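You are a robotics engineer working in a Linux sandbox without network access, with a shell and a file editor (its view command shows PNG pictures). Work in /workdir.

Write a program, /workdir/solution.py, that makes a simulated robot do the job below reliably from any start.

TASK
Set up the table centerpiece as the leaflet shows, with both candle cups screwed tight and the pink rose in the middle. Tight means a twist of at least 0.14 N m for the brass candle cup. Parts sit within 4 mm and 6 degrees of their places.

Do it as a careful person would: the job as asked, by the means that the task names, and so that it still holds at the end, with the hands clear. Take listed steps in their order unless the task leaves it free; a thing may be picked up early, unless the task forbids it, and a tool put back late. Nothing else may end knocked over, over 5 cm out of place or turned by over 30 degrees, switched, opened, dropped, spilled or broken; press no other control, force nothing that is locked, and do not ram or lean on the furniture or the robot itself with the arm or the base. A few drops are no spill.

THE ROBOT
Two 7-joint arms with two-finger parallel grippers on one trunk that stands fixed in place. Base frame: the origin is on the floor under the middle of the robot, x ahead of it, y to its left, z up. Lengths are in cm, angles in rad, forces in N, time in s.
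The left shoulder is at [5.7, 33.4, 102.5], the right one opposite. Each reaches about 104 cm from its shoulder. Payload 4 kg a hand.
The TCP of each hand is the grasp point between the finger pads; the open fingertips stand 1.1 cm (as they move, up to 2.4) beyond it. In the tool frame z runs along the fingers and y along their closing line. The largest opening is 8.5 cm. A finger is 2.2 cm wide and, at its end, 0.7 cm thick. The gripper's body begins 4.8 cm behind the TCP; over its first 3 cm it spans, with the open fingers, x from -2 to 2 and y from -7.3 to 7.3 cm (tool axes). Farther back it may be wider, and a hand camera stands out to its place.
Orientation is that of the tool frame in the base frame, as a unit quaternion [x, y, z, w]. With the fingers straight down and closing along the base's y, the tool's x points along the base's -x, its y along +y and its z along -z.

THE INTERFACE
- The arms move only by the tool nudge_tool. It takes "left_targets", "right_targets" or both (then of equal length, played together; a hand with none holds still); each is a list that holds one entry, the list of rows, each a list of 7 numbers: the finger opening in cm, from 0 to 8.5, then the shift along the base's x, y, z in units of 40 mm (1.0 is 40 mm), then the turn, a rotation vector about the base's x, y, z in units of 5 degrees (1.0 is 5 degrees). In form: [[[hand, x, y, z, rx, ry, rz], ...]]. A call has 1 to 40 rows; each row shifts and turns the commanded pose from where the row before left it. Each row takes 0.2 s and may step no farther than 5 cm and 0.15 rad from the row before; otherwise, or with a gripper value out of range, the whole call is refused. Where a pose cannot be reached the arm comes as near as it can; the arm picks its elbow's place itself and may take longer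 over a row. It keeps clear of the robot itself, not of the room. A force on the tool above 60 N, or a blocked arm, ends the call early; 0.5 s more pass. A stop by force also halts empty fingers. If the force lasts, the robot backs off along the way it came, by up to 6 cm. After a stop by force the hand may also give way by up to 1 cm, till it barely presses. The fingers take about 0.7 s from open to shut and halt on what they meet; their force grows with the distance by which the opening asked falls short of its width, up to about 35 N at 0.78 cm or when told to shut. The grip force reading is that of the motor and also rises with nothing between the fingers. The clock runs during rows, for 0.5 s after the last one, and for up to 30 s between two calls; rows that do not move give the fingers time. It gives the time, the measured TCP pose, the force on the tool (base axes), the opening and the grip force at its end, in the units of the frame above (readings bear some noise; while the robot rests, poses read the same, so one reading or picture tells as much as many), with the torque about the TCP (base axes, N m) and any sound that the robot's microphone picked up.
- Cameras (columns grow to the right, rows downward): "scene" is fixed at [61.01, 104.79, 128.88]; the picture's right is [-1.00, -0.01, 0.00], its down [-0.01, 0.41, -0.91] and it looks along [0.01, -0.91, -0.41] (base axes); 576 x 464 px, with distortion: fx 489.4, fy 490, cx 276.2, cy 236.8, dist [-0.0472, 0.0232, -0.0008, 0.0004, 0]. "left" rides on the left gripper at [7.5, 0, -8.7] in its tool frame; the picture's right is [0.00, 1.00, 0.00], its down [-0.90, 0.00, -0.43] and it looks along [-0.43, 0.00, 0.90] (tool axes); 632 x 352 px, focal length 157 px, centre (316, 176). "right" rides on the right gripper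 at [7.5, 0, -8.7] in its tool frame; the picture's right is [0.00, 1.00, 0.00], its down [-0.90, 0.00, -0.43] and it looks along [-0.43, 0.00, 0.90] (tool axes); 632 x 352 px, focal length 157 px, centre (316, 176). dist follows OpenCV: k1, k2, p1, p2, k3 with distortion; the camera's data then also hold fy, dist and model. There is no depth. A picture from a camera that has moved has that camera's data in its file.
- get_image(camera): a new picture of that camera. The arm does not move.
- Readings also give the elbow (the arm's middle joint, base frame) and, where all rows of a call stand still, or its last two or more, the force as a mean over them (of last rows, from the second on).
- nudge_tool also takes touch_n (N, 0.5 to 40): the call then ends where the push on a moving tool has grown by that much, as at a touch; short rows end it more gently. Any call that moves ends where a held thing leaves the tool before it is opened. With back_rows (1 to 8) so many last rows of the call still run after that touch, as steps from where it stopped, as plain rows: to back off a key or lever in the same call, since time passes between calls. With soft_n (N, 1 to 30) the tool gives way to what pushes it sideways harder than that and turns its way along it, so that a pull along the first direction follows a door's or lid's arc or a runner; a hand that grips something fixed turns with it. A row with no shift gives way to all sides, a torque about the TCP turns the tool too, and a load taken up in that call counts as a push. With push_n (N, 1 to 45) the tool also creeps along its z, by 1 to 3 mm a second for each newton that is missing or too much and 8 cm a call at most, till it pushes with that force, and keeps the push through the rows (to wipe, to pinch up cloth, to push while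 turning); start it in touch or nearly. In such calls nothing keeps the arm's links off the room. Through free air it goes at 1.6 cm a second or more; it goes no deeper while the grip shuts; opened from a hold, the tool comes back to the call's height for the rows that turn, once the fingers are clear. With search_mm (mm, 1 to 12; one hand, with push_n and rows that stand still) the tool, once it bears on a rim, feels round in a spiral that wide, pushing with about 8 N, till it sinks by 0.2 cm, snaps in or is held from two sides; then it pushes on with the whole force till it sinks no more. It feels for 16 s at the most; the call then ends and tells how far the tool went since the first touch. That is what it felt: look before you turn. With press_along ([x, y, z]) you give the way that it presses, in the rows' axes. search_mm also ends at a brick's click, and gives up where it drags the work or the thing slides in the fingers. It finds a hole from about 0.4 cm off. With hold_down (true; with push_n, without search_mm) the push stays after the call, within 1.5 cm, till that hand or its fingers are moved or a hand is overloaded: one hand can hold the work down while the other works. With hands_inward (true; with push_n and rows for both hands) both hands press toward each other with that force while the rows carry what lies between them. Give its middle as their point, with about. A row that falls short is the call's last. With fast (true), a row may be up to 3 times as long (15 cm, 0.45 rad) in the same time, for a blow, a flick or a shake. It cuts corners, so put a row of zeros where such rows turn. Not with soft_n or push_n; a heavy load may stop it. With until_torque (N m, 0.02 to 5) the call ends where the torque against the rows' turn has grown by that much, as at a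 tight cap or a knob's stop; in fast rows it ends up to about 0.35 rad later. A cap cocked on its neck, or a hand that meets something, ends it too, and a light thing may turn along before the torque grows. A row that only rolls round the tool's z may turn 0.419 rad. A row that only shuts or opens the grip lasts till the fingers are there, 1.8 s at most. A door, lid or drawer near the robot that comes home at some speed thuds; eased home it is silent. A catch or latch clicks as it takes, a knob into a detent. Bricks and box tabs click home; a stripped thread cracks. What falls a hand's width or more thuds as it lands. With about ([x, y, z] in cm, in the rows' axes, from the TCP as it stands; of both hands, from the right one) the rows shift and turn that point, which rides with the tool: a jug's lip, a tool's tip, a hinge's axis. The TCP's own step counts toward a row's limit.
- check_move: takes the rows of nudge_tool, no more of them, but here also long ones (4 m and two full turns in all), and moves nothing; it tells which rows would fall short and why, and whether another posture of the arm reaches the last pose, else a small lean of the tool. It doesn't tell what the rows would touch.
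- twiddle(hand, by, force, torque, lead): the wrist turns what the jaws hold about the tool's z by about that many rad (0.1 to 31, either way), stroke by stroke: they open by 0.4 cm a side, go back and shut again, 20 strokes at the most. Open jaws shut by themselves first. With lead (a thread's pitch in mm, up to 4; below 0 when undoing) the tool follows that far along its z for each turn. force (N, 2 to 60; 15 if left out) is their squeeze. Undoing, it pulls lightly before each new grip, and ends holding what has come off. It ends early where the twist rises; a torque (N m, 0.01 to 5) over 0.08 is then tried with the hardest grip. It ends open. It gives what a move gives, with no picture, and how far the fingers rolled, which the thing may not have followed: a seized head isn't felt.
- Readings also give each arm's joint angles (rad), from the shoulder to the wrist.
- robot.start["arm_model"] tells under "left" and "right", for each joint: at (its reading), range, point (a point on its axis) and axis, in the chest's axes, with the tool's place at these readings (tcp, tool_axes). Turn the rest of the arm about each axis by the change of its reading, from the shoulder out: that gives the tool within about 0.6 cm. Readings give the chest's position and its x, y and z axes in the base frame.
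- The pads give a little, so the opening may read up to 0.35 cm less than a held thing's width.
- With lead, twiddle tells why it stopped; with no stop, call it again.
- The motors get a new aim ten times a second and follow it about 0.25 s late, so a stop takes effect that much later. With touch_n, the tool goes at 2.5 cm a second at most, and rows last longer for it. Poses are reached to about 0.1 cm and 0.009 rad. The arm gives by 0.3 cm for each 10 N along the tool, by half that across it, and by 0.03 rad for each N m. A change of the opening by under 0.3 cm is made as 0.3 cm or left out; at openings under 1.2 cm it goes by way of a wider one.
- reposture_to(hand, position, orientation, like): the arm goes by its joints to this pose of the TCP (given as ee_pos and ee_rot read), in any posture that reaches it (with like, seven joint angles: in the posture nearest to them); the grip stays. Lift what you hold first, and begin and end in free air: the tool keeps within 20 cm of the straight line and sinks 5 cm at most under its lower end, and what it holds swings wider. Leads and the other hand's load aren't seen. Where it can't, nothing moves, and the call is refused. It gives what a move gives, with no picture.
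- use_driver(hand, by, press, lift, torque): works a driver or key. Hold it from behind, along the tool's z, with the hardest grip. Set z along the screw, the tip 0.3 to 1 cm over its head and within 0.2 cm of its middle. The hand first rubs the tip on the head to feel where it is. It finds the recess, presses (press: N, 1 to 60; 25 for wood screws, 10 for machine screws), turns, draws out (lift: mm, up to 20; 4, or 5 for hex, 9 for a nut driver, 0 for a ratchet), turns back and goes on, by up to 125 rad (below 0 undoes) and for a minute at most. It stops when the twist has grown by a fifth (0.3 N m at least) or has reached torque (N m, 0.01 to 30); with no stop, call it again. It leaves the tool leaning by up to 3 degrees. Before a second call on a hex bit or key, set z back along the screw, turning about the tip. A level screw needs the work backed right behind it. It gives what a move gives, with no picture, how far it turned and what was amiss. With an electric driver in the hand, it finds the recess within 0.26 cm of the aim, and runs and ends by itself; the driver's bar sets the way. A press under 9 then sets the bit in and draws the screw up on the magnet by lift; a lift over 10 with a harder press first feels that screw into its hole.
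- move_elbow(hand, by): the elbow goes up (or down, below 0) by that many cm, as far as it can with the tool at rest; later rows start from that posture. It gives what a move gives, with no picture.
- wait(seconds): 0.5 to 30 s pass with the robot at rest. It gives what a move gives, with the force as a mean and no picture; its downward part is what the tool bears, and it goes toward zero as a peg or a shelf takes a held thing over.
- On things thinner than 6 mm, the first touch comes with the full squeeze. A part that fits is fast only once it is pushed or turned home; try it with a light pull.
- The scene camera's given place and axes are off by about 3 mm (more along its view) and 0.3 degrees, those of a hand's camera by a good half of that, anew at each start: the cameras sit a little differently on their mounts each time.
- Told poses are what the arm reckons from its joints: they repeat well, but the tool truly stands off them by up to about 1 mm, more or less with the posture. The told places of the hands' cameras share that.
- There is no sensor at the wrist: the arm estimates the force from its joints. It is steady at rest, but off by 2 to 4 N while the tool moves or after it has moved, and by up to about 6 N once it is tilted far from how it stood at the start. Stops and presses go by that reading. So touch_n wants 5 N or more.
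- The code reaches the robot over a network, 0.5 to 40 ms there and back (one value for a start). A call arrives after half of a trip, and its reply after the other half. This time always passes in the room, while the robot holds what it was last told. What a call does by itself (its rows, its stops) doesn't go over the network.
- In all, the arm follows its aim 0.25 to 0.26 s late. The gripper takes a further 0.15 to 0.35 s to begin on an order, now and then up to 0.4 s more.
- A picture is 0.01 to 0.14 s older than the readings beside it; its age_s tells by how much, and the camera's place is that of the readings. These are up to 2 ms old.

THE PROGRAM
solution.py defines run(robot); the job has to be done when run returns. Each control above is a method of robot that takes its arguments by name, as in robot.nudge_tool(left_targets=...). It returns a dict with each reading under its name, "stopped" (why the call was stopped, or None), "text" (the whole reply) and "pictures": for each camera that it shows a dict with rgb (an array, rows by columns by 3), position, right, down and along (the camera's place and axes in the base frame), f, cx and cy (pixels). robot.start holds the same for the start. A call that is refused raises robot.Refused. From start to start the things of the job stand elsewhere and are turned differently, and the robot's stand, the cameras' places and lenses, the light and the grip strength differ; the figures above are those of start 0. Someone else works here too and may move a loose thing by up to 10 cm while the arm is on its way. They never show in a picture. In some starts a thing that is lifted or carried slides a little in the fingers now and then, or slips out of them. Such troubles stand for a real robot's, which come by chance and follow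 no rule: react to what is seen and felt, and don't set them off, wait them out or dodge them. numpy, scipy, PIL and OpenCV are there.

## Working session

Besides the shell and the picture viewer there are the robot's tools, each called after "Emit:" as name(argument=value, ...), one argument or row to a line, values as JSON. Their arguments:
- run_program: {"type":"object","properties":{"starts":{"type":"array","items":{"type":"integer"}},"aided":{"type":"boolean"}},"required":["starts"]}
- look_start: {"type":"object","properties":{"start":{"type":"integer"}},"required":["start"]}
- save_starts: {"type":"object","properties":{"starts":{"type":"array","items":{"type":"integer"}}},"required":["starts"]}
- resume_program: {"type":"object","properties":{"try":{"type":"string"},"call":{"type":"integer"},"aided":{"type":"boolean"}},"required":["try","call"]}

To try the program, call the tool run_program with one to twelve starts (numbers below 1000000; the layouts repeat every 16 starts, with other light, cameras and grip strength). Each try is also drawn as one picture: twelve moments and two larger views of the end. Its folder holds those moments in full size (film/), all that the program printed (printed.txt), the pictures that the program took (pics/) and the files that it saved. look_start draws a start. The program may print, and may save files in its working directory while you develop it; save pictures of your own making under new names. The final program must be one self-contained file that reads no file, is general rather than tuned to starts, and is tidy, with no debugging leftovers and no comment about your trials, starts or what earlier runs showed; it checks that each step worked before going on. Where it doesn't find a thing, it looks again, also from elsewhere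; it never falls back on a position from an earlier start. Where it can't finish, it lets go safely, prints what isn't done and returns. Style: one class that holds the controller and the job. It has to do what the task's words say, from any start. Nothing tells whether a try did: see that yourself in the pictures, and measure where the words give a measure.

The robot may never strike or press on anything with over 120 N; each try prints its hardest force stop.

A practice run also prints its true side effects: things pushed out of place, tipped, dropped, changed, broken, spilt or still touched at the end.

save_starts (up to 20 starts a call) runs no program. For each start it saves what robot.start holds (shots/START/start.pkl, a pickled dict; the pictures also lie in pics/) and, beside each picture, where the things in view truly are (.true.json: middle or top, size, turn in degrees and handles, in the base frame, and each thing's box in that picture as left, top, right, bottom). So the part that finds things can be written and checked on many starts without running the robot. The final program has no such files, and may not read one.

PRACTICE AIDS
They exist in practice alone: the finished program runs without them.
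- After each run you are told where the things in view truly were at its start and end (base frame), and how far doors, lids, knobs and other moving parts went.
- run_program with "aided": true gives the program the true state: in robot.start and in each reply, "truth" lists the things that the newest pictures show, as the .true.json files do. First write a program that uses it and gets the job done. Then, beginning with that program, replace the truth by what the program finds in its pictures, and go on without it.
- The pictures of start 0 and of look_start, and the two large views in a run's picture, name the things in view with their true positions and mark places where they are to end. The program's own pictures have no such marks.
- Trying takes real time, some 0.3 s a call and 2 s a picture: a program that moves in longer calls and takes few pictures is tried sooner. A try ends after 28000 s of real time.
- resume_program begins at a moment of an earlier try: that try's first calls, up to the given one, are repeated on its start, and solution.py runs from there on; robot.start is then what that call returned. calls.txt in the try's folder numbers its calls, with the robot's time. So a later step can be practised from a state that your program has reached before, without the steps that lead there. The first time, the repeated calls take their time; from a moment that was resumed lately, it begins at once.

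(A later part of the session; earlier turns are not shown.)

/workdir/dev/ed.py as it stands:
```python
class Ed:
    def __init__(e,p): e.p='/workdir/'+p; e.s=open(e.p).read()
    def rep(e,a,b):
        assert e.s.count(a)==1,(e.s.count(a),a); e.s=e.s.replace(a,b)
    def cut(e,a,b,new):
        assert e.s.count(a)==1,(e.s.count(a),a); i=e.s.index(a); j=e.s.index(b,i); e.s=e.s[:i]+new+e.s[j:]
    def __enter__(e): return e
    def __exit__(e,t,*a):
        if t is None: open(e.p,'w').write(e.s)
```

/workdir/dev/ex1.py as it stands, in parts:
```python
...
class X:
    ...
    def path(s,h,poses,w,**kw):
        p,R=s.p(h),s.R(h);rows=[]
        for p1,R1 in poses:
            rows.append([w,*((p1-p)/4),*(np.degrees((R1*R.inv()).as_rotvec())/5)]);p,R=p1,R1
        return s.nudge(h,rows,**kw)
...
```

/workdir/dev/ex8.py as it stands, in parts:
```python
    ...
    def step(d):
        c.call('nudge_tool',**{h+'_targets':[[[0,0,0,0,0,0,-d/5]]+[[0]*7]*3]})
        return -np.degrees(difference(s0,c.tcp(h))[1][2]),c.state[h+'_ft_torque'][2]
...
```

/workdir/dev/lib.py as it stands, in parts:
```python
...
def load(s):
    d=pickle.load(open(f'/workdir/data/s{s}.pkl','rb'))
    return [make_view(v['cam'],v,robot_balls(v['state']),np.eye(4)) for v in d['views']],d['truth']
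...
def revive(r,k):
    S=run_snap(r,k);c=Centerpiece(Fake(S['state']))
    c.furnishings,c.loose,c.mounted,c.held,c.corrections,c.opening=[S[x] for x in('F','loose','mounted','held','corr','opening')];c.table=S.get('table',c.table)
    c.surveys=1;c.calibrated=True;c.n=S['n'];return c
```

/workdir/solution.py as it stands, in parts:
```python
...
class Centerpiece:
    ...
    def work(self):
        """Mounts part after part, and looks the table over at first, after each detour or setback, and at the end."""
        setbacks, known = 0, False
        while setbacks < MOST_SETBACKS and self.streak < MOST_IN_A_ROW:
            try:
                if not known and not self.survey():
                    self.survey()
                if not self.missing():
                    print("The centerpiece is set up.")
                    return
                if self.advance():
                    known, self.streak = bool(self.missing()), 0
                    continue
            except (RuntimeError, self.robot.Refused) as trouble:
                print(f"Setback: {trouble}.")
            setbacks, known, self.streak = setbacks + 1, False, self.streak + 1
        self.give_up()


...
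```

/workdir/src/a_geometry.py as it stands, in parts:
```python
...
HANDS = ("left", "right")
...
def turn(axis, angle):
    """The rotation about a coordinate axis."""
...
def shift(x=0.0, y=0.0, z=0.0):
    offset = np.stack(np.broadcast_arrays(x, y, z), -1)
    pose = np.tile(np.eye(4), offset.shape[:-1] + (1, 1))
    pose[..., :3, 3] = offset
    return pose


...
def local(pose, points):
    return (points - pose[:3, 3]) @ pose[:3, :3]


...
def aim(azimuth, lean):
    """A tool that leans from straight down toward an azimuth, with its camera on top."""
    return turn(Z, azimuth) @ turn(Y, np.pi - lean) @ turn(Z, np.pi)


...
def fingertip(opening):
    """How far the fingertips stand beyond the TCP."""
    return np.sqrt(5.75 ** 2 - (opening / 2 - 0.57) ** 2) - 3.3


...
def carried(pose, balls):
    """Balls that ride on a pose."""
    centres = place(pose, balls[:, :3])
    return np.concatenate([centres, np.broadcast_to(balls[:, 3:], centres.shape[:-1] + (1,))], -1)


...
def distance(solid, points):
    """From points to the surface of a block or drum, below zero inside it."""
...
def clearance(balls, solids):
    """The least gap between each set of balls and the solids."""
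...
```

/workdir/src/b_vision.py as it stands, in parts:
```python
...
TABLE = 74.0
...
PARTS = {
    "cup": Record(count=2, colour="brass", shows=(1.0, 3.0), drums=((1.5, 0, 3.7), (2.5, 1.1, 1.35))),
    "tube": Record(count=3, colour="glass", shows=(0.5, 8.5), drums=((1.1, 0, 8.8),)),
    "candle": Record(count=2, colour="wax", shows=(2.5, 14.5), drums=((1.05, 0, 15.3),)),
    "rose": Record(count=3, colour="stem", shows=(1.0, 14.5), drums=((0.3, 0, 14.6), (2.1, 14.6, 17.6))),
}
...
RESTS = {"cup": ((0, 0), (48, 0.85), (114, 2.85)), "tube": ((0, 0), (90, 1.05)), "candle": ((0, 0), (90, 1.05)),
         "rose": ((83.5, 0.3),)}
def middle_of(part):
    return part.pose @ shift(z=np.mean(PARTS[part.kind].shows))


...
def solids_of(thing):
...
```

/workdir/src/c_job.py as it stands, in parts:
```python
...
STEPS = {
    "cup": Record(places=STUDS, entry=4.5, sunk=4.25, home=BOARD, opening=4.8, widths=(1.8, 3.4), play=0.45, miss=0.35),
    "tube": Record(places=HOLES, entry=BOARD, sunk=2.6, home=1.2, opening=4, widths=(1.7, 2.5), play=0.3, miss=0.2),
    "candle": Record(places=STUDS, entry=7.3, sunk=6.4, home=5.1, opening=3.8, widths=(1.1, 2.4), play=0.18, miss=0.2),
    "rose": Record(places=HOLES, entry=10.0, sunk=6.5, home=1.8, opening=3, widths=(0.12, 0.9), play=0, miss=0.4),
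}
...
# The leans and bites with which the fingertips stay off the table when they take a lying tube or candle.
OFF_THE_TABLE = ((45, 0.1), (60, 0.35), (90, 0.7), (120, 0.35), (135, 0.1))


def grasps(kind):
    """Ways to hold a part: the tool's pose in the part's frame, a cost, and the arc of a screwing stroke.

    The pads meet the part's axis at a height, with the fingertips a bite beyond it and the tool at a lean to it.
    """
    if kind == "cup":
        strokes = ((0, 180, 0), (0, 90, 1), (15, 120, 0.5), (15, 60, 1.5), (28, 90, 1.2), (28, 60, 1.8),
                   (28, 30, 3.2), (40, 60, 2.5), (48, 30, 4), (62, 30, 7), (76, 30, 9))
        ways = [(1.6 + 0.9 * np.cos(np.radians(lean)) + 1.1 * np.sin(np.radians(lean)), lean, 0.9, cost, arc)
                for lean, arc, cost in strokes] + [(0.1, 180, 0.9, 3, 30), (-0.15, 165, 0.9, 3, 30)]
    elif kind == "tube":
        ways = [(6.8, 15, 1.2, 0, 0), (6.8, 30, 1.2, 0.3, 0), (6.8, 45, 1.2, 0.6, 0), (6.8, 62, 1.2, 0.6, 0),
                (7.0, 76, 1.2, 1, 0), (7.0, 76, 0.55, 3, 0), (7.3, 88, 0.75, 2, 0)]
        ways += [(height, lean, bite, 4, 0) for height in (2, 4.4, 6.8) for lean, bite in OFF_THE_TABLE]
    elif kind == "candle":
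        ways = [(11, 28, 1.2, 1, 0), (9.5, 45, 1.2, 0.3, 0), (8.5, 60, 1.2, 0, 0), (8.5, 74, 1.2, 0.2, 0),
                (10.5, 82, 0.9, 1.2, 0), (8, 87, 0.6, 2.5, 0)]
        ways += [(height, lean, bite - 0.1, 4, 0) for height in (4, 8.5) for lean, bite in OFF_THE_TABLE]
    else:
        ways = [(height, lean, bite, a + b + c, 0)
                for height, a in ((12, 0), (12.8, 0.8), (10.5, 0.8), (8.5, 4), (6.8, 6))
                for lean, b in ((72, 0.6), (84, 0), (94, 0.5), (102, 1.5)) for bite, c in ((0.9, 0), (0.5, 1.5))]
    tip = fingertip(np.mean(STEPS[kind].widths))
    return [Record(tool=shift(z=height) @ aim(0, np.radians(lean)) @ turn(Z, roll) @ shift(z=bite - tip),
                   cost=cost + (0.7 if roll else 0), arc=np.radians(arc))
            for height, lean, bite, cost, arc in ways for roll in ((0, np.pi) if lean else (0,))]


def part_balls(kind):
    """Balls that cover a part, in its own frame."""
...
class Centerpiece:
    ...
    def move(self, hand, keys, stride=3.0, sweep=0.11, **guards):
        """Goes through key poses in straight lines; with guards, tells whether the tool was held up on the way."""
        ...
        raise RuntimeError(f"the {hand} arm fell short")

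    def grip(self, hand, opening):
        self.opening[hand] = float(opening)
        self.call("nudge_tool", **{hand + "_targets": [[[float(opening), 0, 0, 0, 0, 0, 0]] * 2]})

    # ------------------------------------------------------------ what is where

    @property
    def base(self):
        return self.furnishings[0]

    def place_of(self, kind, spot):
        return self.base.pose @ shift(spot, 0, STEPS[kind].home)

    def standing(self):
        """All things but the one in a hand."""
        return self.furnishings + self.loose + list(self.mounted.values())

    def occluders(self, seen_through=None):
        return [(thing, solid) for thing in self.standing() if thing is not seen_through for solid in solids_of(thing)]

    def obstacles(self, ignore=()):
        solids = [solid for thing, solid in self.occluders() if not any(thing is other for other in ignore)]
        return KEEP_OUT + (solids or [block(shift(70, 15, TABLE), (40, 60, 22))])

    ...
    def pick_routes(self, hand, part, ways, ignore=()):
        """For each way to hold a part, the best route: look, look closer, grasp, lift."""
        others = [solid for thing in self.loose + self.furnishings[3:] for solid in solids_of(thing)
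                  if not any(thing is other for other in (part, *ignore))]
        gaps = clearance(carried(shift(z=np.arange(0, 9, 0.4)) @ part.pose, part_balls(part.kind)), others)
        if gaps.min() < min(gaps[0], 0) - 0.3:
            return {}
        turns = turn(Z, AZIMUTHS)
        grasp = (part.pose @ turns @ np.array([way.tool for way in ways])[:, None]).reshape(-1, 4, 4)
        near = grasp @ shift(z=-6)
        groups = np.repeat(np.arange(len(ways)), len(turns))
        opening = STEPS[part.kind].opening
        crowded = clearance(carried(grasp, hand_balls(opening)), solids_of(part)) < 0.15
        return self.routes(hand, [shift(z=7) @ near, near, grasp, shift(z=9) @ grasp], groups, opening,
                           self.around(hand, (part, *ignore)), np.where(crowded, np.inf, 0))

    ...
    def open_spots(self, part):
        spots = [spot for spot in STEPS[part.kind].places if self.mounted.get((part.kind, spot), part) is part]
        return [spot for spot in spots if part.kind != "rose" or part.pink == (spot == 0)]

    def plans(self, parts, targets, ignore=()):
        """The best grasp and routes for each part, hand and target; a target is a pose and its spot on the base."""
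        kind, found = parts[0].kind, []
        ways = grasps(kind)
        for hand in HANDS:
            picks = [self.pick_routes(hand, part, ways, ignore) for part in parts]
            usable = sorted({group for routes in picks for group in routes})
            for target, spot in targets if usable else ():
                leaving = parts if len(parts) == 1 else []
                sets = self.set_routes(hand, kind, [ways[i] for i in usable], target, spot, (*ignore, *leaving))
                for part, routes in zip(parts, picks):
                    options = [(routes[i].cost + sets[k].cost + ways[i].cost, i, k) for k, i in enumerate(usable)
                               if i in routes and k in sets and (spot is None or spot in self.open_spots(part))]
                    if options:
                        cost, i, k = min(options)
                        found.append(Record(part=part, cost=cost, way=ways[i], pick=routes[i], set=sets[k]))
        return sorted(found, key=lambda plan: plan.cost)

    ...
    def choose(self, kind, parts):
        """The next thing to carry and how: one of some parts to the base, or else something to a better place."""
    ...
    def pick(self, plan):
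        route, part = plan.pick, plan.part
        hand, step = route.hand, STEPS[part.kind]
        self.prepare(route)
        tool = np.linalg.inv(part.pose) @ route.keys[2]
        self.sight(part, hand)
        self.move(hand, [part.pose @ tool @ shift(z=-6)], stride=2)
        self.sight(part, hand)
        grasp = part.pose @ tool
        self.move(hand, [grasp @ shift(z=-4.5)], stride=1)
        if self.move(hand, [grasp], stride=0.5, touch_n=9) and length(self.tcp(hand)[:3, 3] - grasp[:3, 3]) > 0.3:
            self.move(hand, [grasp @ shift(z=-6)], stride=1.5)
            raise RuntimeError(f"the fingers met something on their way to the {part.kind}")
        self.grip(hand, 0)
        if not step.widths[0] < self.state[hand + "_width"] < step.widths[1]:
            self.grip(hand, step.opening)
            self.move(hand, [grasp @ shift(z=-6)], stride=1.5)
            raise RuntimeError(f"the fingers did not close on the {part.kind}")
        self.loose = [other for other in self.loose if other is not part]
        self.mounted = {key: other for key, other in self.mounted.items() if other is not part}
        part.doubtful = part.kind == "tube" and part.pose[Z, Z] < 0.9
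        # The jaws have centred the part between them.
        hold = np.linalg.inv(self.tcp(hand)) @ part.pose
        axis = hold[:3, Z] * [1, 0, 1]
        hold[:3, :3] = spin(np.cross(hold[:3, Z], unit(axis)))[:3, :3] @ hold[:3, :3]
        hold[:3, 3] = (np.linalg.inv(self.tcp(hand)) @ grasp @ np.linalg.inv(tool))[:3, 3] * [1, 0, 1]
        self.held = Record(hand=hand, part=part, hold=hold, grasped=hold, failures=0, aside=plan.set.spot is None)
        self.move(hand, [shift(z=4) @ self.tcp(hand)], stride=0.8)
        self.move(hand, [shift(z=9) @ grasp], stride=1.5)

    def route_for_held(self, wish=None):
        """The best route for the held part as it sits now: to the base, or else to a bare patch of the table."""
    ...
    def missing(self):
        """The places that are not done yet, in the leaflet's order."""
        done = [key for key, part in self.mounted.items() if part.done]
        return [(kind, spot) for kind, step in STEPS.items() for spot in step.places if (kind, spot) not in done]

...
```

```bash
cd /workdir/dev && cat > mc.py <<'E'
# planner dead ends for parts that have fallen somewhere: mc.py seed count
from lib import *
import re,collections
seed,N=int(sys.argv[1]),int(sys.argv[2]);rng=np.random.default_rng(seed)
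scenes=[]
for d in sorted(glob.glob('/workdir/runs/067_*')+glob.glob('/workdir/runs/055_*')+glob.glob('/workdir/runs/058_start114')):
    for m in re.finditer(r'#(\d+)\s+> choose (\w+)',open(d+'/log.txt').read()): scenes.append((os.path.basename(d),int(m[1]),m[2]))
def scene(rng):
    r,k,kind=scenes[rng.integers(len(scenes))];c=revive(r,k)
    for p in c.mounted.values(): p.done=True
    parts=[p for p in c.loose if p.kind==kind and c.open_spots(p)]
    if not parts or c.held: return None
    part=parts[rng.integers(len(parts))]
    for _ in range(200):
        tip,h=RESTS[kind][rng.integers(len(RESTS[kind]))]
        if kind in('tube','candle') and tip==0: continue
        centre=(middle_of(part)[:2,3] if rng.random()<.5 else c.place_of(kind,rng.choice(c.open_spots(part)))[:2,3])+rng.normal(0,7,2)
        rest=turn(Y,np.radians(tip));rest=shift(-rest[X,Z]*np.mean(PARTS[kind].shows),0,h)@rest
        pose=shift(*centre,TABLE)@turn(Z,rng.uniform(0,7))@rest
        balls=carried(pose,part_balls(kind))
        if clearance(balls[None],c.obstacles([part]))[0]>0.0 and (np.abs(local(c.table.pose,balls[:,:3]))-c.table.half)[:,:2].max()<0.5:
            part.pose=pose;return (r,k,kind),c,part
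def play(c,part,rng):
    """carries on till all parts of the kind are mounted"""
    kind=part.kind;steps=0;fails=0
    while any((kind,s) not in c.mounted for s in STEPS[kind].places):
        if c.streak>=5: return 'stuck',steps
        try: plan=c.choose(kind,c.loose)
        except RuntimeError: return 'noplan',steps
        p=plan.part;hold=np.linalg.inv(plan.way.tool)
        hold=shift(z=rng.normal(0,.06))@hold;c.loose=[q for q in c.loose if q is not p]
        c.held=Record(hand=plan.pick.hand,part=p,hold=hold,grasped=hold,failures=0,aside=plan.set.spot is None)
        try: r=c.route_for_held(plan.set)
        except RuntimeError: return 'noplace',steps
        c.held=None;p.pose=r.target
        if r.spot is None: c.loose.append(p);steps+=1;c.streak+=1
        else: c.mounted[kind,r.spot]=p;p.done=True;c.streak=0
    return 'ok',steps
if __name__=='__main__':
    C=collections.Counter()
    for i in range(N):
        rng=np.random.default_rng([seed,i]);s=scene(rng)
        if not s: continue
        key,c,part=s;start=part.pose.copy();gap=clearance(carried(start,part_balls(part.kind))[None],c.obstacles([part]))[0]
        res,steps=play(c,part,rng);C[key[2],res]+=1
        if res!='ok': print(seed,i,key,res,steps,'at',local(c.base.pose,(start@shift(z=np.mean(PARTS[key[2]].shows)))[:3,3]).round(0),'tip%.0f gap%.1f'%(np.degrees(np.arccos(start[2,2])),gap),flush=True)
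    print(sorted(C.items()))
E
export OMP_NUM_THREADS=1 OPENBLAS_NUM_THREADS=1; (timeout 560 python mc.py 1 60 > /tmp/m1.txt 2>&1 &  timeout 560 python mc.py 2 60 > /tmp/m2.txt 2>&1; wait); cat /tmp/m1.txt /tmp/m2.txt | cut -c1-200
```

```text
1 4 ('067_start214', 263, 'tube') noplan 0 at [16.  6.  1.] tip90 gap0.1
1 6 ('067_start218', 48, 'cup') noplan 0 at [22.  2.  2.] tip48 gap0.3
1 8 ('055_start100', 405, 'candle') noplan 0 at [ 25. -24.   1.] tip90 gap3.3
1 9 ('067_start100', 43, 'cup') stuck 5 at [46. -6.  2.] tip114 gap11.7
1 11 ('067_start221', 322, 'candle') noplan 0 at [-26.   1.   1.] tip90 gap1.4
1 25 ('067_start213', 240, 'tube') noplan 0 at [-11.  14.   1.] tip90 gap2.8
1 42 ('067_start215', 266, 'candle') noplan 0 at [-9. -8.  1.] tip90 gap1.8
1 43 ('067_start107', 425, 'rose') noplan 0 at [-10.  -6.   1.] tip84 gap0.2
1 46 ('055_start109', 376, 'candle') noplan 0 at [48.  3.  1.] tip90 gap3.9
1 47 ('067_start221', 322, 'candle') noplan 0 at [-32.  10.   1.] tip90 gap0.8
1 59 ('055_start109', 255, 'tube') noplan 0 at [ -5. -16.   1.] tip90 gap1.5
[(('candle', 'noplan'), 5), (('candle', 'ok'), 5), (('cup', 'noplan'), 1), (('cup', 'ok'), 9), (('cup', 'stuck'), 1), (('rose', 'noplan'), 1), (('rose', 'ok'), 15), (('tube', 'noplan'), 3), (('tube', 
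2 0 ('067_start220', 360, 'candle') noplan 0 at [ 42. -13.   1.] tip90 gap4.7
2 2 ('067_start213', 48, 'cup') noplan 0 at [ 10. -11.   2.] tip114 gap4.3
2 4 ('067_start220', 360, 'candle') noplan 0 at [ 16. -10.   1.] tip90 gap0.0
2 22 ('067_start203', 150, 'cup') noplan 0 at [-18.  16.   2.] tip114 gap1.5
2 24 ('067_start213', 270, 'candle') noplan 0 at [14. -7.  1.] tip90 gap1.5
2 36 ('055_start109', 376, 'candle') noplan 0 at [ 23. -12.   1.] tip90 gap0.2
2 59 ('055_start109', 125, 'cup') noplan 0 at [-17.  -9.   2.] tip114 gap2.2
[(('candle', 'noplan'), 4), (('candle', 'ok'), 9), (('cup', 'noplan'), 3), (('cup', 'ok'), 12), (('rose', 'ok'), 17), (('tube', 'ok'), 13)]
```

```bash
cd /workdir/dev && cat > mc2.py <<'E'
from mc import *
import lib
cases=[(int(l.split()[0]),int(l.split()[1])) for f in sys.argv[3:] for l in open(f) if l[0].isdigit()]
def more(kind,heights,leans):
    tip=fingertip(np.mean(STEPS[kind].widths))
    return [Record(tool=shift(z=h)@aim(0,np.radians(l))@turn(Z,r)@shift(z=b-tip),cost=0,arc=0) for h in heights for l,b in leans for r in (0,np.pi)]
for s,i in cases:
    key,c,part=scene(np.random.default_rng([s,i]));kind=part.kind;ways=grasps(kind)
    n=lambda w,**k:[len(c.pick_routes(h,part,w,**k)) for h in HANDS]
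    near=sorted((clearance(carried(part.pose,part_balls(kind))[None],solids_of(t))[0].round(1).item(),t.kind) for t in c.standing() if t is not part)[:3]
    out=['now',n(ways),'free',n(ways,ignore=[t for t in c.standing() if t is not part])]
    H={'candle':(1.2,2.5,4,6,8.5,10.5,12.5),'tube':(1.1,2,3.2,4.4,5.6,6.8,7.7),'rose':(1,3,5,7,9,11,13),'cup':(0.5,2.6,3.1)}[kind]
    Ls=[(l,b-(.1 if kind=='candle' else .6 if kind=='rose' else 0)) for l,b in ((30,-.1),(45,.1),(60,.35),(75,.5),(90,.7),(105,.5),(120,.35),(135,.1),(150,-.1))]
    w=more(kind,H,Ls);out+=['more',n(w)]
    o=STEPS[kind].opening;STEPS[kind].opening={'candle':2.9,'tube':2.9,'rose':1.5,'cup':3.9}[kind];out+=['narrow',n(ways),'both',n(w)];STEPS[kind].opening=o
    print(s,i,kind,middle_of(part)[:2,3].round(0),near,*out,flush=True)
E
timeout 550 python mc2.py 0 0 /tmp/m1.txt /tmp/m2.txt
```

```text
1 4 tube [76. 25.] [(0.1, 'base'), (2.8, 'rack'), (3.9, 'cup')] now [0, 0] free [0, 0] more [0, 0] narrow [0, 0] both [0, 0]
1 6 cup [79. 29.] [(0.3, 'rack'), (0.6, 'base'), (10.0, 'candle')] now [0, 0] free [0, 0] more [0, 0] narrow [0, 0] both [0, 0]
1 8 candle [99. 28.] [(3.3, 'rack'), (4.9, 'leaflet'), (12.3, 'base')] now [0, 0] free [0, 0] more [0, 0] narrow [0, 0] both [0, 0]
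1 9 cup [101.  54.] [(11.7, 'rack'), (14.2, 'candle'), (99.0, 'base')] now [1, 0] free [0, 0] more [2, 0] narrow [1, 0] both [2, 0]
1 11 candle [84. 29.] [(1.4, 'rack'), (5.9, 'base'), (7.6, 'cup')] now [0, 0] free [0, 0] more [0, 0] narrow [0, 0] both [0, 0]
1 25 tube [80. 22.] [(2.8, 'leaflet'), (6.7, 'base'), (6.9, 'rack')] now [0, 0] free [0, 0] more [0, 0] narrow [0, 0] both [0, 0]
1 42 candle [54. 36.] [(1.8, 'base'), (5.2, 'tube'), (5.5, 'tube')] now [0, 0] free [0, 0] more [10, 0] narrow [4, 0] both [30, 2]
1 43 rose [62. -4.] [(0.2, 'base'), (3.0, 'rack'), (3.7, 'tube')] now [0, 0] free [0, 0] more [0, 0] narrow [2, 34] both [3, 24]
1 46 candle [97. 48.] [(3.9, 'rack'), (99.0, 'base'), (99.0, 'candle')] now [0, 0] free [0, 0] more [0, 0] narrow [0, 0] both [0, 0]
1 47 candle [95. 27.] [(0.8, 'rack'), (3.1, 'leaflet'), (8.1, 'base')] now [0, 0] free [0, 0] more [0, 0] narrow [0, 0] both [0, 0]
1 59 tube [74. -4.] [(1.5, 'leaflet'), (9.9, 'base'), (99.0, 'candle')] now [0, 0] free [0, 0] more [0, 4] narrow [0, 4] both [0, 22]
2 0 candle [103.  26.] [(4.7, 'rack'), (99.0, 'base'), (99.0, 'candle')] now [0, 0] free [0, 0] more [0, 0] narrow [0, 0] both [0, 0]
2 2 cup [48. 25.] [(4.3, 'base'), (4.9, 'rose'), (8.0, 'tube')] now [0, 0] free [0, 0] more [10, 14] narrow [0, 0] both [4, 10]
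2 4 candle [82.  9.] [(0.0, 'base'), (2.4, 'rack'), (2.6, 'leaflet')] now [0, 0] free [0, 0] more [0, 0] narrow [0, 0] both [0, 0]
2 22 cup [42.  6.] [(1.5, 'rack'), (7.1, 'rose'), (8.0, 'rose')] now [0, 0] free [0, 0] more [2, 4] narrow [0, 0] both [0, 2]
2 24 candle [47. 20.] [(1.5, 'base'), (2.3, 'rose'), (4.7, 'tube')] now [0, 0] free [0, 0] more [0, 0] narrow [0, 0] both [1, 1]
2 36 candle [90. 19.] [(0.2, 'leaflet'), (2.0, 'base'), (5.7, 'cup')] now [0, 0] free [0, 0] more [0, 0] narrow [0, 0] both [0, 0]
2 59 cup [61. -8.] [(2.2, 'base'), (3.1, 'rack'), (5.7, 'candle')] now [0, 0] free [0, 0] more [3, 9] narrow [0, 0] both [0, 4]
```

```bash
cd /workdir && for f in $(grep -l "slipped" runs/*/printed.txt); do d=$(dirname $f); if ! grep -q "^DROPS" $d/solution.py; then echo "$(basename $d): $(cut -c1-60 $f | sed 's/Setback: //' | uniq -c | tr -s ' ' | tr '\n' '|' | cut -c1-260)"; fi; done; cd dev; cat > d5.py <<'E'
from mc import *
def more(kind,heights,leans):
    tip=fingertip(np.mean(STEPS[kind].widths))
    return [Record(tool=shift(z=h)@aim(0,np.radians(l))@turn(Z,r)@shift(z=b-tip),cost=0,arc=0,k=(h,l,b)) for h in heights for l,b in leans for r in (0,np.pi)]
for s,i in ((2,2),(2,22),(2,59),(1,9)):
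    key,c,part=scene(np.random.default_rng([s,i]))
    w=more('cup',(-0.2,0.1,0.5,2.6,3.1),[(l,b) for l in (90,105,120,135,150) for b in (0.3,0.6,0.9)])
    print(s,i,sorted({w[g].k for h in HANDS for g in c.pick_routes(h,part,w)}))
E
python d5.py
```

```text
027_start7:  1 the cup slipped out of the fingers.| 2 the candle does not go into its place.| 2 there is no place within reach for the held candle.| 1 Not done, counted from the middle of the base: the candle at| 1 t=1211 calls=831|
031_start14:  1 the rose does not go into its place.| 1 the rose slipped out of the fingers.| 1 The centerpiece is set up.| 1 t=1157 calls=746|
031_start9:  1 the tube slipped out of the fingers.| 4 the rose does not go into its place.| 1 Not done, counted from the middle of the base: the rose at +| 1 t=1404 calls=987|
036_start18:  1 the cup slipped out of the fingers.| 1 the rose is no longer where it was.| 1 the fingers did not close on the cup.| 1 the rose is no longer where it was.| 1 The centerpiece is set up.| 1 t=1358 calls=829|
049_start111:  1 the cup does not go into its place.| 1 the tube slipped out of the fingers.| 6 the rose does not go into its place.| 1 Not done, counted from the middle of the base: the rose at -| 1 t=2154 calls=1527|
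050_start100:  1 CUE WRONG flip True| 1 the tube slipped out of the fingers| 1 cue right flip True| 1 cue right flip False|
058_start114:  1 practice stop.| 1 the cup slipped out of the fingers.| 1 The centerpiece is set up.| 1 t=836 calls=468|
059_start211:  2 the rose slipped out of the fingers.| 8 no rose can be brought to its place.| 1 Not done, counted from the middle of the base: the rose at -|
060_start211:  1 the tube slipped out of the fingers.| 1 The centerpiece is set up.| 1 t=1164 calls=700|Traceback (most recent call last):
  File "/workdir/dev/d5.py", line 1, in <module>
    from mc import *
  File "/workdir/dev/mc.py", line 4, in <module>
    seed,N=int(sys.argv[1]),int(sys.argv[2]);rng=np.random.default_rng(seed)
               ~~~~~~~~^^^
IndexError: list index out of range
```

```bash
cd /workdir/dev && python d5.py 0 0; grep -h -B1 -A22 "slipped" ../runs/058_start114/log.txt ../runs/060_start211/log.txt ../runs/036_start18/log.txt 2>/dev/null | grep "slipped" | cut -c1-120 | head; for r in 058_start114 060_start211 036_start18 049_start111 031_start9 031_start14; do awk '/slipped/{f=1} f&&/< choose/{print FILENAME, $0; exit}' ../runs/$r/log.txt | cut -c1-170; done
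```

```text
2 2 [(-0.2, 90, 0.3), (-0.2, 90, 0.6), (-0.2, 90, 0.9), (-0.2, 105, 0.3), (-0.2, 105, 0.6), (-0.2, 105, 0.9), (-0.2, 120, 0.3), (-0.2, 120, 0.6), (-0.2, 120, 0.9), (-0.2, 135, 0.3), (-0.2, 135, 0.6), (-0.2, 135, 0.9), (0.1, 120, 0.3), (0.1, 135, 0.3), (0.1, 135, 0.6), (2.6, 90, 0.3), (2.6, 90, 0.6), (2.6, 90, 0.9), (3.1, 90, 0.3), (3.1, 90, 0.6), (3.1, 90, 0.9), (3.1, 105, 0.3), (3.1, 105, 0.6), (3.1, 105, 0.9), (3.1, 120, 0.3), (3.1, 120, 0.6), (3.1, 120, 0.9)]
2 22 [(-0.2, 90, 0.3), (-0.2, 90, 0.6), (-0.2, 90, 0.9), (-0.2, 105, 0.3), (-0.2, 105, 0.6), (-0.2, 105, 0.9), (-0.2, 120, 0.3), (-0.2, 120, 0.6), (-0.2, 120, 0.9), (-0.2, 135, 0.3), (-0.2, 135, 0.6), (-0.2, 135, 0.9), (-0.2, 150, 0.3), (-0.2, 150, 0.6), (-0.2, 150, 0.9), (0.1, 120, 0.3), (0.1, 135, 0.3), (0.1, 135, 0.6), (0.1, 150, 0.3), (0.1, 150, 0.6), (0.5, 150, 0.3)]
2 59 [(-0.2, 90, 0.3), (-0.2, 90, 0.6), (-0.2, 90, 0.9), (-0.2, 105, 0.3), (-0.2, 105, 0.6), (-0.2, 105, 0.9), (-0.2, 120, 0.3), (-0.2, 120, 0.6), (-0.2, 120, 0.9), (0.1, 120, 0.3), (0.1, 135, 0.6), (2.6, 90, 0.3), (2.6, 90, 0.6), (2.6, 90, 0.9), (3.1, 90, 0.3), (3.1, 90, 0.6), (3.1, 105, 0.3), (3.1, 105, 0.6), (3.1, 105, 0.9), (3.1, 120, 0.3), (3.1, 120, 0.6), (3.1, 120, 0.9)]
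1 9 [(-0.2, 150, 0.3), (0.1, 150, 0.3)]
 453.4 #252  ! pick RuntimeError('the cup slipped out of the fingers') 
 468.2 #233  ! pick RuntimeError('the tube slipped out of the fingers') 
  91.3 #60  ! pick RuntimeError('the cup slipped out of the fingers') 
../runs/058_start114/log.txt  509.4 #295  < choose left cup@[79.05 20.47 75.91] t0.0 ERR[-0.05  0.17  0.11] 0.0 sup0.88 -> 15.5 h2.9 t15 c1.6 arc120 cpu1.8
../runs/060_start211/log.txt  528.7 #281  < choose left tube@[72.64 44.98 78.42] t0.1 ERR[-0.06  0.18  0.02] 0.1 sup0.85 -> 0.0 h6.6 t15 c-0.2 arc0 cpu3.2
../runs/036_start18/log.txt  149.9 #106  < choose left cup@[66.88 40.22 76.17] t48.6 ERR[-0.02  0.02 -0.03] 0.6 sup0.69 -> 15.5 h3.1 t40 c3.0 arc60 cpu1.1
../runs/049_start111/log.txt  773.0 #468  < choose left tube@[63.91 14.18 75.05] t90.4 ERR[ 0.11 -0.12 -0.05] 0.4 sup0.84 -> -7.0 h7.5 t45 c6.6 arc0 cpu0.3
../runs/031_start9/log.txt  542.4 #306  < choose left tube@[60.09 31.33 75.1 ] t90.8 ERR[-0.01  0.03 -0.  ] 0.8 sup0.92 -> 0.0 h7.1 t76 c4.3 arc0 cpu1.0
../runs/031_start14/log.txt  953.4 #608  < choose left rose@[39.1   6.13 75.13] t84.1 ERR[-0.   -0.07 -0.07] 0.1 sup0.88 -> -7.0 h12.0 t84 c1.2 arc0 cpu3.5
```

```bash
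cd /workdir/dev && python - <<'E'
from ed import Ed
with Ed('src/c_job.py') as e:
    e.rep('''def grasps(kind):''','''def grasps(kind, cramped=False):''')
    e.rep('''    tip = fingertip(np.mean(STEPS[kind].widths))
    return [Record(tool''','''    if cramped:
        ways += [(height, lean, bite, 8, 30) for height, lean, bite in POOR_HOLDS[kind]]
    tip = fingertip(np.mean(STEPS[kind].widths))
    return [Record(tool''')
    e.rep('''(120, 0.35), (135, 0.1))
''','''(120, 0.35), (135, 0.1))
# Further heights, leans and bites, for a part that has fallen into a tight spot.
POOR_HOLDS = {
    "cup": [(-0.1, 110, 0.6), (-0.1, 130, 0.6), (2.8, 92, 0.7), (3.1, 112, 0.7)],
    "tube": [(height, lean, bite) for height in (1.1, 3.2, 5.6, 7.7) for lean, bite in OFF_THE_TABLE],
    "candle": [(height, lean, bite - 0.1) for height in (1.3, 6, 10.5, 12.5) for lean, bite in OFF_THE_TABLE],
    "rose": [(height, lean, 0.45) for height in (3, 5, 9.5) for lean in (60, 84, 110)],
}
''')
    e.rep('''    def place_of(self, kind, spot):''','''    @property
    def cramped(self):
        """Every other try in a long run of setbacks makes do with poorer holds and less room for the fingers."""
        return self.streak > 2 and self.streak % 2 == 1

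    def place_of(self, kind, spot):''')
    e.rep('''        opening = STEPS[part.kind].opening
        crowded''','''        opening = STEPS[part.kind].widths[1] + 0.6 if self.cramped else STEPS[part.kind].opening
        crowded''')
    e.rep('''        ways = grasps(kind)
''','''        ways = grasps(kind, self.cramped)
''')
    e.rep('''            self.grip(hand, step.opening)
            self.move(hand, [grasp @ shift(z=-6)], stride=1.5)''','''            self.grip(hand, route.opening)
            self.move(hand, [grasp @ shift(z=-6)], stride=1.5)''')
E
sed -i "s/if c.streak>=5: return 'stuck',steps/if c.streak>=8: return 'stuck',steps/; s/except RuntimeError: return 'noplan',steps/except RuntimeError:\n            c.streak+=1;fails+=1\n            if c.streak>3: return 'noplan',steps\n            c.streak=3;continue/" mc.py
cat > mc3.py <<'E'
from mc import *
cases=[(int(l.split()[0]),int(l.split()[1])) for f in sys.argv[3:] for l in open(f) if l[0].isdigit()]
for s,i in cases:
    rng=np.random.default_rng([s,i]);key,c,part=scene(rng);c.streak=1;t=time.time()
    print(s,i,key,play(c,part,rng),'%.0fs'%(time.time()-t),flush=True)
E
export OMP_NUM_THREADS=1 OPENBLAS_NUM_THREADS=1; (timeout 560 python mc3.py 0 0 /tmp/m1.txt > /tmp/n1.txt 2>&1 &  timeout 560 python mc3.py 0 0 /tmp/m2.txt > /tmp/n2.txt 2>&1; wait); cat /tmp/n1.txt /tmp/n2.txt | cut -c1-200
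```

```text
1 4 ('067_start214', 263, 'tube') ('noplan', 0) 5s
1 6 ('067_start218', 48, 'cup') ('noplan', 0) 5s
1 8 ('055_start100', 405, 'candle') ('noplan', 0) 1s
1 9 ('067_start100', 43, 'cup') ('noplan', 4) 16s
1 11 ('067_start221', 322, 'candle') ('noplan', 0) 1s
1 25 ('067_start213', 240, 'tube') ('noplan', 0) 2s
1 42 ('067_start215', 266, 'candle') ('ok', 0) 3s
1 43 ('067_start107', 425, 'rose') ('ok', 0) 6s
1 46 ('055_start109', 376, 'candle') ('noplan', 0) 1s
1 47 ('067_start221', 322, 'candle') ('noplan', 0) 1s
1 59 ('055_start109', 255, 'tube') ('ok', 1) 9s
2 0 ('067_start220', 360, 'candle') ('noplan', 0) 3s
2 2 ('067_start213', 48, 'cup') ('ok', 1) 15s
2 4 ('067_start220', 360, 'candle') ('noplan', 0) 3s
2 22 ('067_start203', 150, 'cup') ('ok', 1) 4s
2 24 ('067_start213', 270, 'candle') ('noplan', 1) 10s
2 36 ('055_start109', 376, 'candle') ('noplan', 0) 1s
2 59 ('055_start109', 125, 'cup') ('ok', 1) 7s
```

```bash
cd /workdir/dev && cat > mc4.py <<'E'
# the whole chain of plans from the first survey on, with noise and a shifted part: mc4.py seed count
from lib import *
import re,collections
seed,N=int(sys.argv[1]),int(sys.argv[2])
lay={}
for d in sorted(glob.glob('/workdir/runs/0[3-6]*_start*')):
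    try: t=open(d+'/log.txt').read()
    except OSError: continue
    m=re.search(r'([\d.]+) #(\d+)\s+> choose cup',t)
    if m and float(m[1])<150 and os.path.exists(d+'/snap%04d.pkl'%int(m[2])):
        S=pickle.load(open(d+'/snap%04d.pkl'%int(m[2]),'rb'))
        if len(S['loose'])==10 and S.get('table') is not None: lay[int(d.split('start')[1])%16]=(os.path.basename(d),int(m[2]))
print(sorted(lay),flush=True)
def jitter(c,true,rng):
    for p,pose in true: 
        if any(p is q for q in c.loose+c.furnishings): p.pose=shift(*rng.normal(0,.15,2))@pose
for i in range(N):
    rng=np.random.default_rng([seed,i]);L=sorted(lay)[(i*2+seed)%len(lay)];c=revive(*lay[L]);c.mounted={};t0=time.time()
    free=[p for p in c.loose if all(distance(solids_of(b)[0],np.append(p.pose[:2,3],TABLE+1))>0 for b in c.furnishings[:3])]
    p=free[rng.integers(len(free))];moved=''
    for _ in range(100):
        a=rng.uniform(0,7);pose=shift(*rng.uniform(4,10)*np.array([np.cos(a),np.sin(a)]))@p.pose;balls=carried(pose,part_balls(p.kind))
        if clearance(balls[None],c.obstacles([p]))[0]>1 and (np.abs(local(c.table.pose,balls[:,:3]))-c.table.half)[:,:2].max()<0: p.pose=pose;moved='%s@%s'%(p.kind,pose[:2,3].round(0));break
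    true=[[p,p.pose] for p in c.loose+c.furnishings];jitter(c,true,rng);ev=[]
    while c.missing() and c.streak<8 and len(ev)<30:
        kind=c.missing()[0][0]
        try:
            plan=c.choose(kind,c.loose);p=plan.part
            hold=shift(z=rng.normal(0,.06))@np.linalg.inv(plan.way.tool)@turn(Z,rng.normal(0,.02));c.loose=[q for q in c.loose if q is not p]
            c.held=Record(hand=plan.pick.hand,part=p,hold=hold,grasped=hold,failures=0,aside=plan.set.spot is None)
            r=c.route_for_held(plan.set)
        except RuntimeError as e:
            ev.append('!'+str(e)[:14]);c.streak+=1
            if c.held: ev.append('HELD');break
            jitter(c,true,rng);continue
        c.held=None;p.pose=r.target
        if r.spot is None:
            c.loose.append(p);c.streak+=1;ev.append(p.kind+('' if plan.set.spot is None else '?'));next(e for e in true if e[0] is p)[1]=p.pose;jitter(c,true,rng)
        else: c.mounted[kind,r.spot]=p;p.done=True;c.streak=0
    print(seed,i,'L%d'%L,'FAIL' if c.missing() else 'ok',moved,ev,'%.0fs'%(time.time()-t0),flush=True)
E
export OMP_NUM_THREADS=1 OPENBLAS_NUM_THREADS=1; (timeout 2400 python mc4.py 0 48 > /tmp/p1.txt 2>&1 &  timeout 2400 python mc4.py 1 48 > /tmp/p2.txt 2>&1; wait); head -1 /tmp/p1.txt; cat /tmp/p1.txt /tmp/p2.txt | grep -c " ok "; cat /tmp/p1.txt /tmp/p2.txt | grep -v "ok .*\[\] " | cut -c1-200
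```

```text
Still running in the background as job /tmp/bash_jobs.1000/8a43893f15ec (pid 14820).
```

```bash
cd /workdir; ls /tmp/bash_jobs.1000/8a43893f15ec; cat /tmp/bash_jobs.1000/8a43893f15ec/rc; tail -n 40 /tmp/p1.txt; tail -n 40 /tmp/p2.txt; wc -l src/*.py
```

```text
pid
stderr
stdout
waiter
[0, 1, 2, 3, 4, 5, 6, 7, 8, 9, 10, 11, 12, 13, 14, 15]
0 0 L0 ok rose@[ 72. -21.] [] 30s
0 1 L2 ok tube@[54. 37.] ['rose'] 33s
0 2 L4 ok rose@[28. 23.] [] 32s
0 3 L6 ok tube@[66. 28.] [] 31s
0 4 L8 ok tube@[74.  3.] [] 34s
0 5 L10 ok rose@[61. -4.] [] 23s
0 6 L12 ok tube@[81.  3.] [] 34s
0 7 L14 ok rose@[52.  9.] [] 34s
0 8 L0 ok tube@[94. 21.] [] 29s
0 9 L2 ok tube@[99. 50.] ['rose'] 33s
0 10 L4 ok tube@[82. 29.] [] 33s
0 11 L6 ok cup@[53. 19.] [] 35s
0 12 L8 ok rose@[77. -5.] [] 35s
0 13 L10 ok rose@[61. -8.] [] 24s
0 14 L12 ok tube@[67. 31.] [] 33s
0 15 L14 ok rose@[55. 12.] [] 34s
0 16 L0 ok cup@[61. 28.] [] 31s
0 17 L2 ok cup@[88. 19.] ['rose'] 35s
0 18 L4 ok tube@[82. 28.] [] 33s
0 19 L6 ok tube@[68. 28.] [] 34s
0 20 L8 ok rose@[71. -5.] [] 34s
0 21 L10 ok rose@[45.  6.] [] 31s
0 22 L12 ok rose@[ 46. -27.] [] 31s
0 23 L14 ok tube@[86. 16.] [] 31s
0 24 L0 ok rose@[73. -9.] [] 31s
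0 25 L2 ok cup@[70. 39.] ['rose'] 36s
0 26 L4 ok cup@[104.  50.] ['!no cup can be ', '!no cup can be '] 30s
0 27 L6 ok tube@[66. 29.] [] 32s
0 28 L8 ok tube@[86.  5.] [] 37s
0 29 L10 ok rose@[49.  8.] [] 27s
0 30 L12 ok tube@[74. -6.] [] 35s
0 31 L14 ok cup@[57. 23.] [] 34s
0 32 L0 ok tube@[101.  52.] [] 28s
0 33 L2 ok rose@[38. 27.] ['rose'] 32s
0 34 L4 ok tube@[64. 53.] [] 32s
0 35 L6 ok tube@[55. 23.] [] 34s
0 36 L8 ok tube@[76.  5.] [] 37s
[0, 1, 2, 3, 4, 5, 6, 7, 8, 9, 10, 11, 12, 13, 14, 15]
1 0 L1 ok tube@[84.  9.] ['rose'] 43s
1 1 L3 ok tube@[70. 28.] [] 35s
1 2 L5 ok tube@[46. 36.] [] 37s
1 3 L7 ok tube@[83. 28.] [] 32s
1 4 L9 ok tube@[74. 32.] ['rose'] 38s
1 5 L11 ok rose@[81.  7.] [] 39s
1 6 L13 ok rose@[ 50. -23.] [] 35s
1 7 L15 ok tube@[78. 49.] [] 33s
1 8 L1 ok cup@[80. -4.] [] 37s
1 9 L3 ok tube@[81. 42.] [] 34s
1 10 L5 ok cup@[47. 34.] [] 37s
1 11 L7 ok rose@[69. 12.] [] 33s
1 12 L9 ok  ['rose'] 40s
1 13 L11 ok cup@[52. 11.] [] 38s
1 14 L13 ok rose@[28. -2.] [] 36s
1 15 L15 ok cup@[48. 13.] [] 34s
1 16 L1 ok tube@[67. 25.] ['rose'] 45s
1 17 L3 ok rose@[ 59. -15.] [] 34s
1 18 L5 ok tube@[98. 47.] [] 36s
1 19 L7 ok cup@[42. 34.] [] 32s
1 20 L9 ok tube@[60. 32.] ['rose'] 36s
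1 21 L11 ok tube@[55. 35.] [] 40s
1 22 L13 ok cup@[65. 22.] [] 35s
1 23 L15 ok cup@[54. 13.] [] 34s
1 24 L1 ok cup@[76. -0.] [] 36s
1 25 L3 ok tube@[67. 34.] [] 34s
1 26 L5 ok rose@[58. -5.] [] 38s
1 27 L7 ok rose@[52.  4.] [] 35s
1 28 L9 ok tube@[64. 26.] ['rose'] 41s
1 29 L11 ok cup@[53. 10.] [] 37s
1 30 L13 ok tube@[102.  26.] ['!no rose can be'] 32s
1 31 L15 ok tube@[79. 48.] [] 33s
  250 src/a_geometry.py
  495 src/b_vision.py
 1015 src/c_job.py
 1760 totalcat: /tmp/bash_jobs.1000/8a43893f15ec/rc: No such file or directory
```

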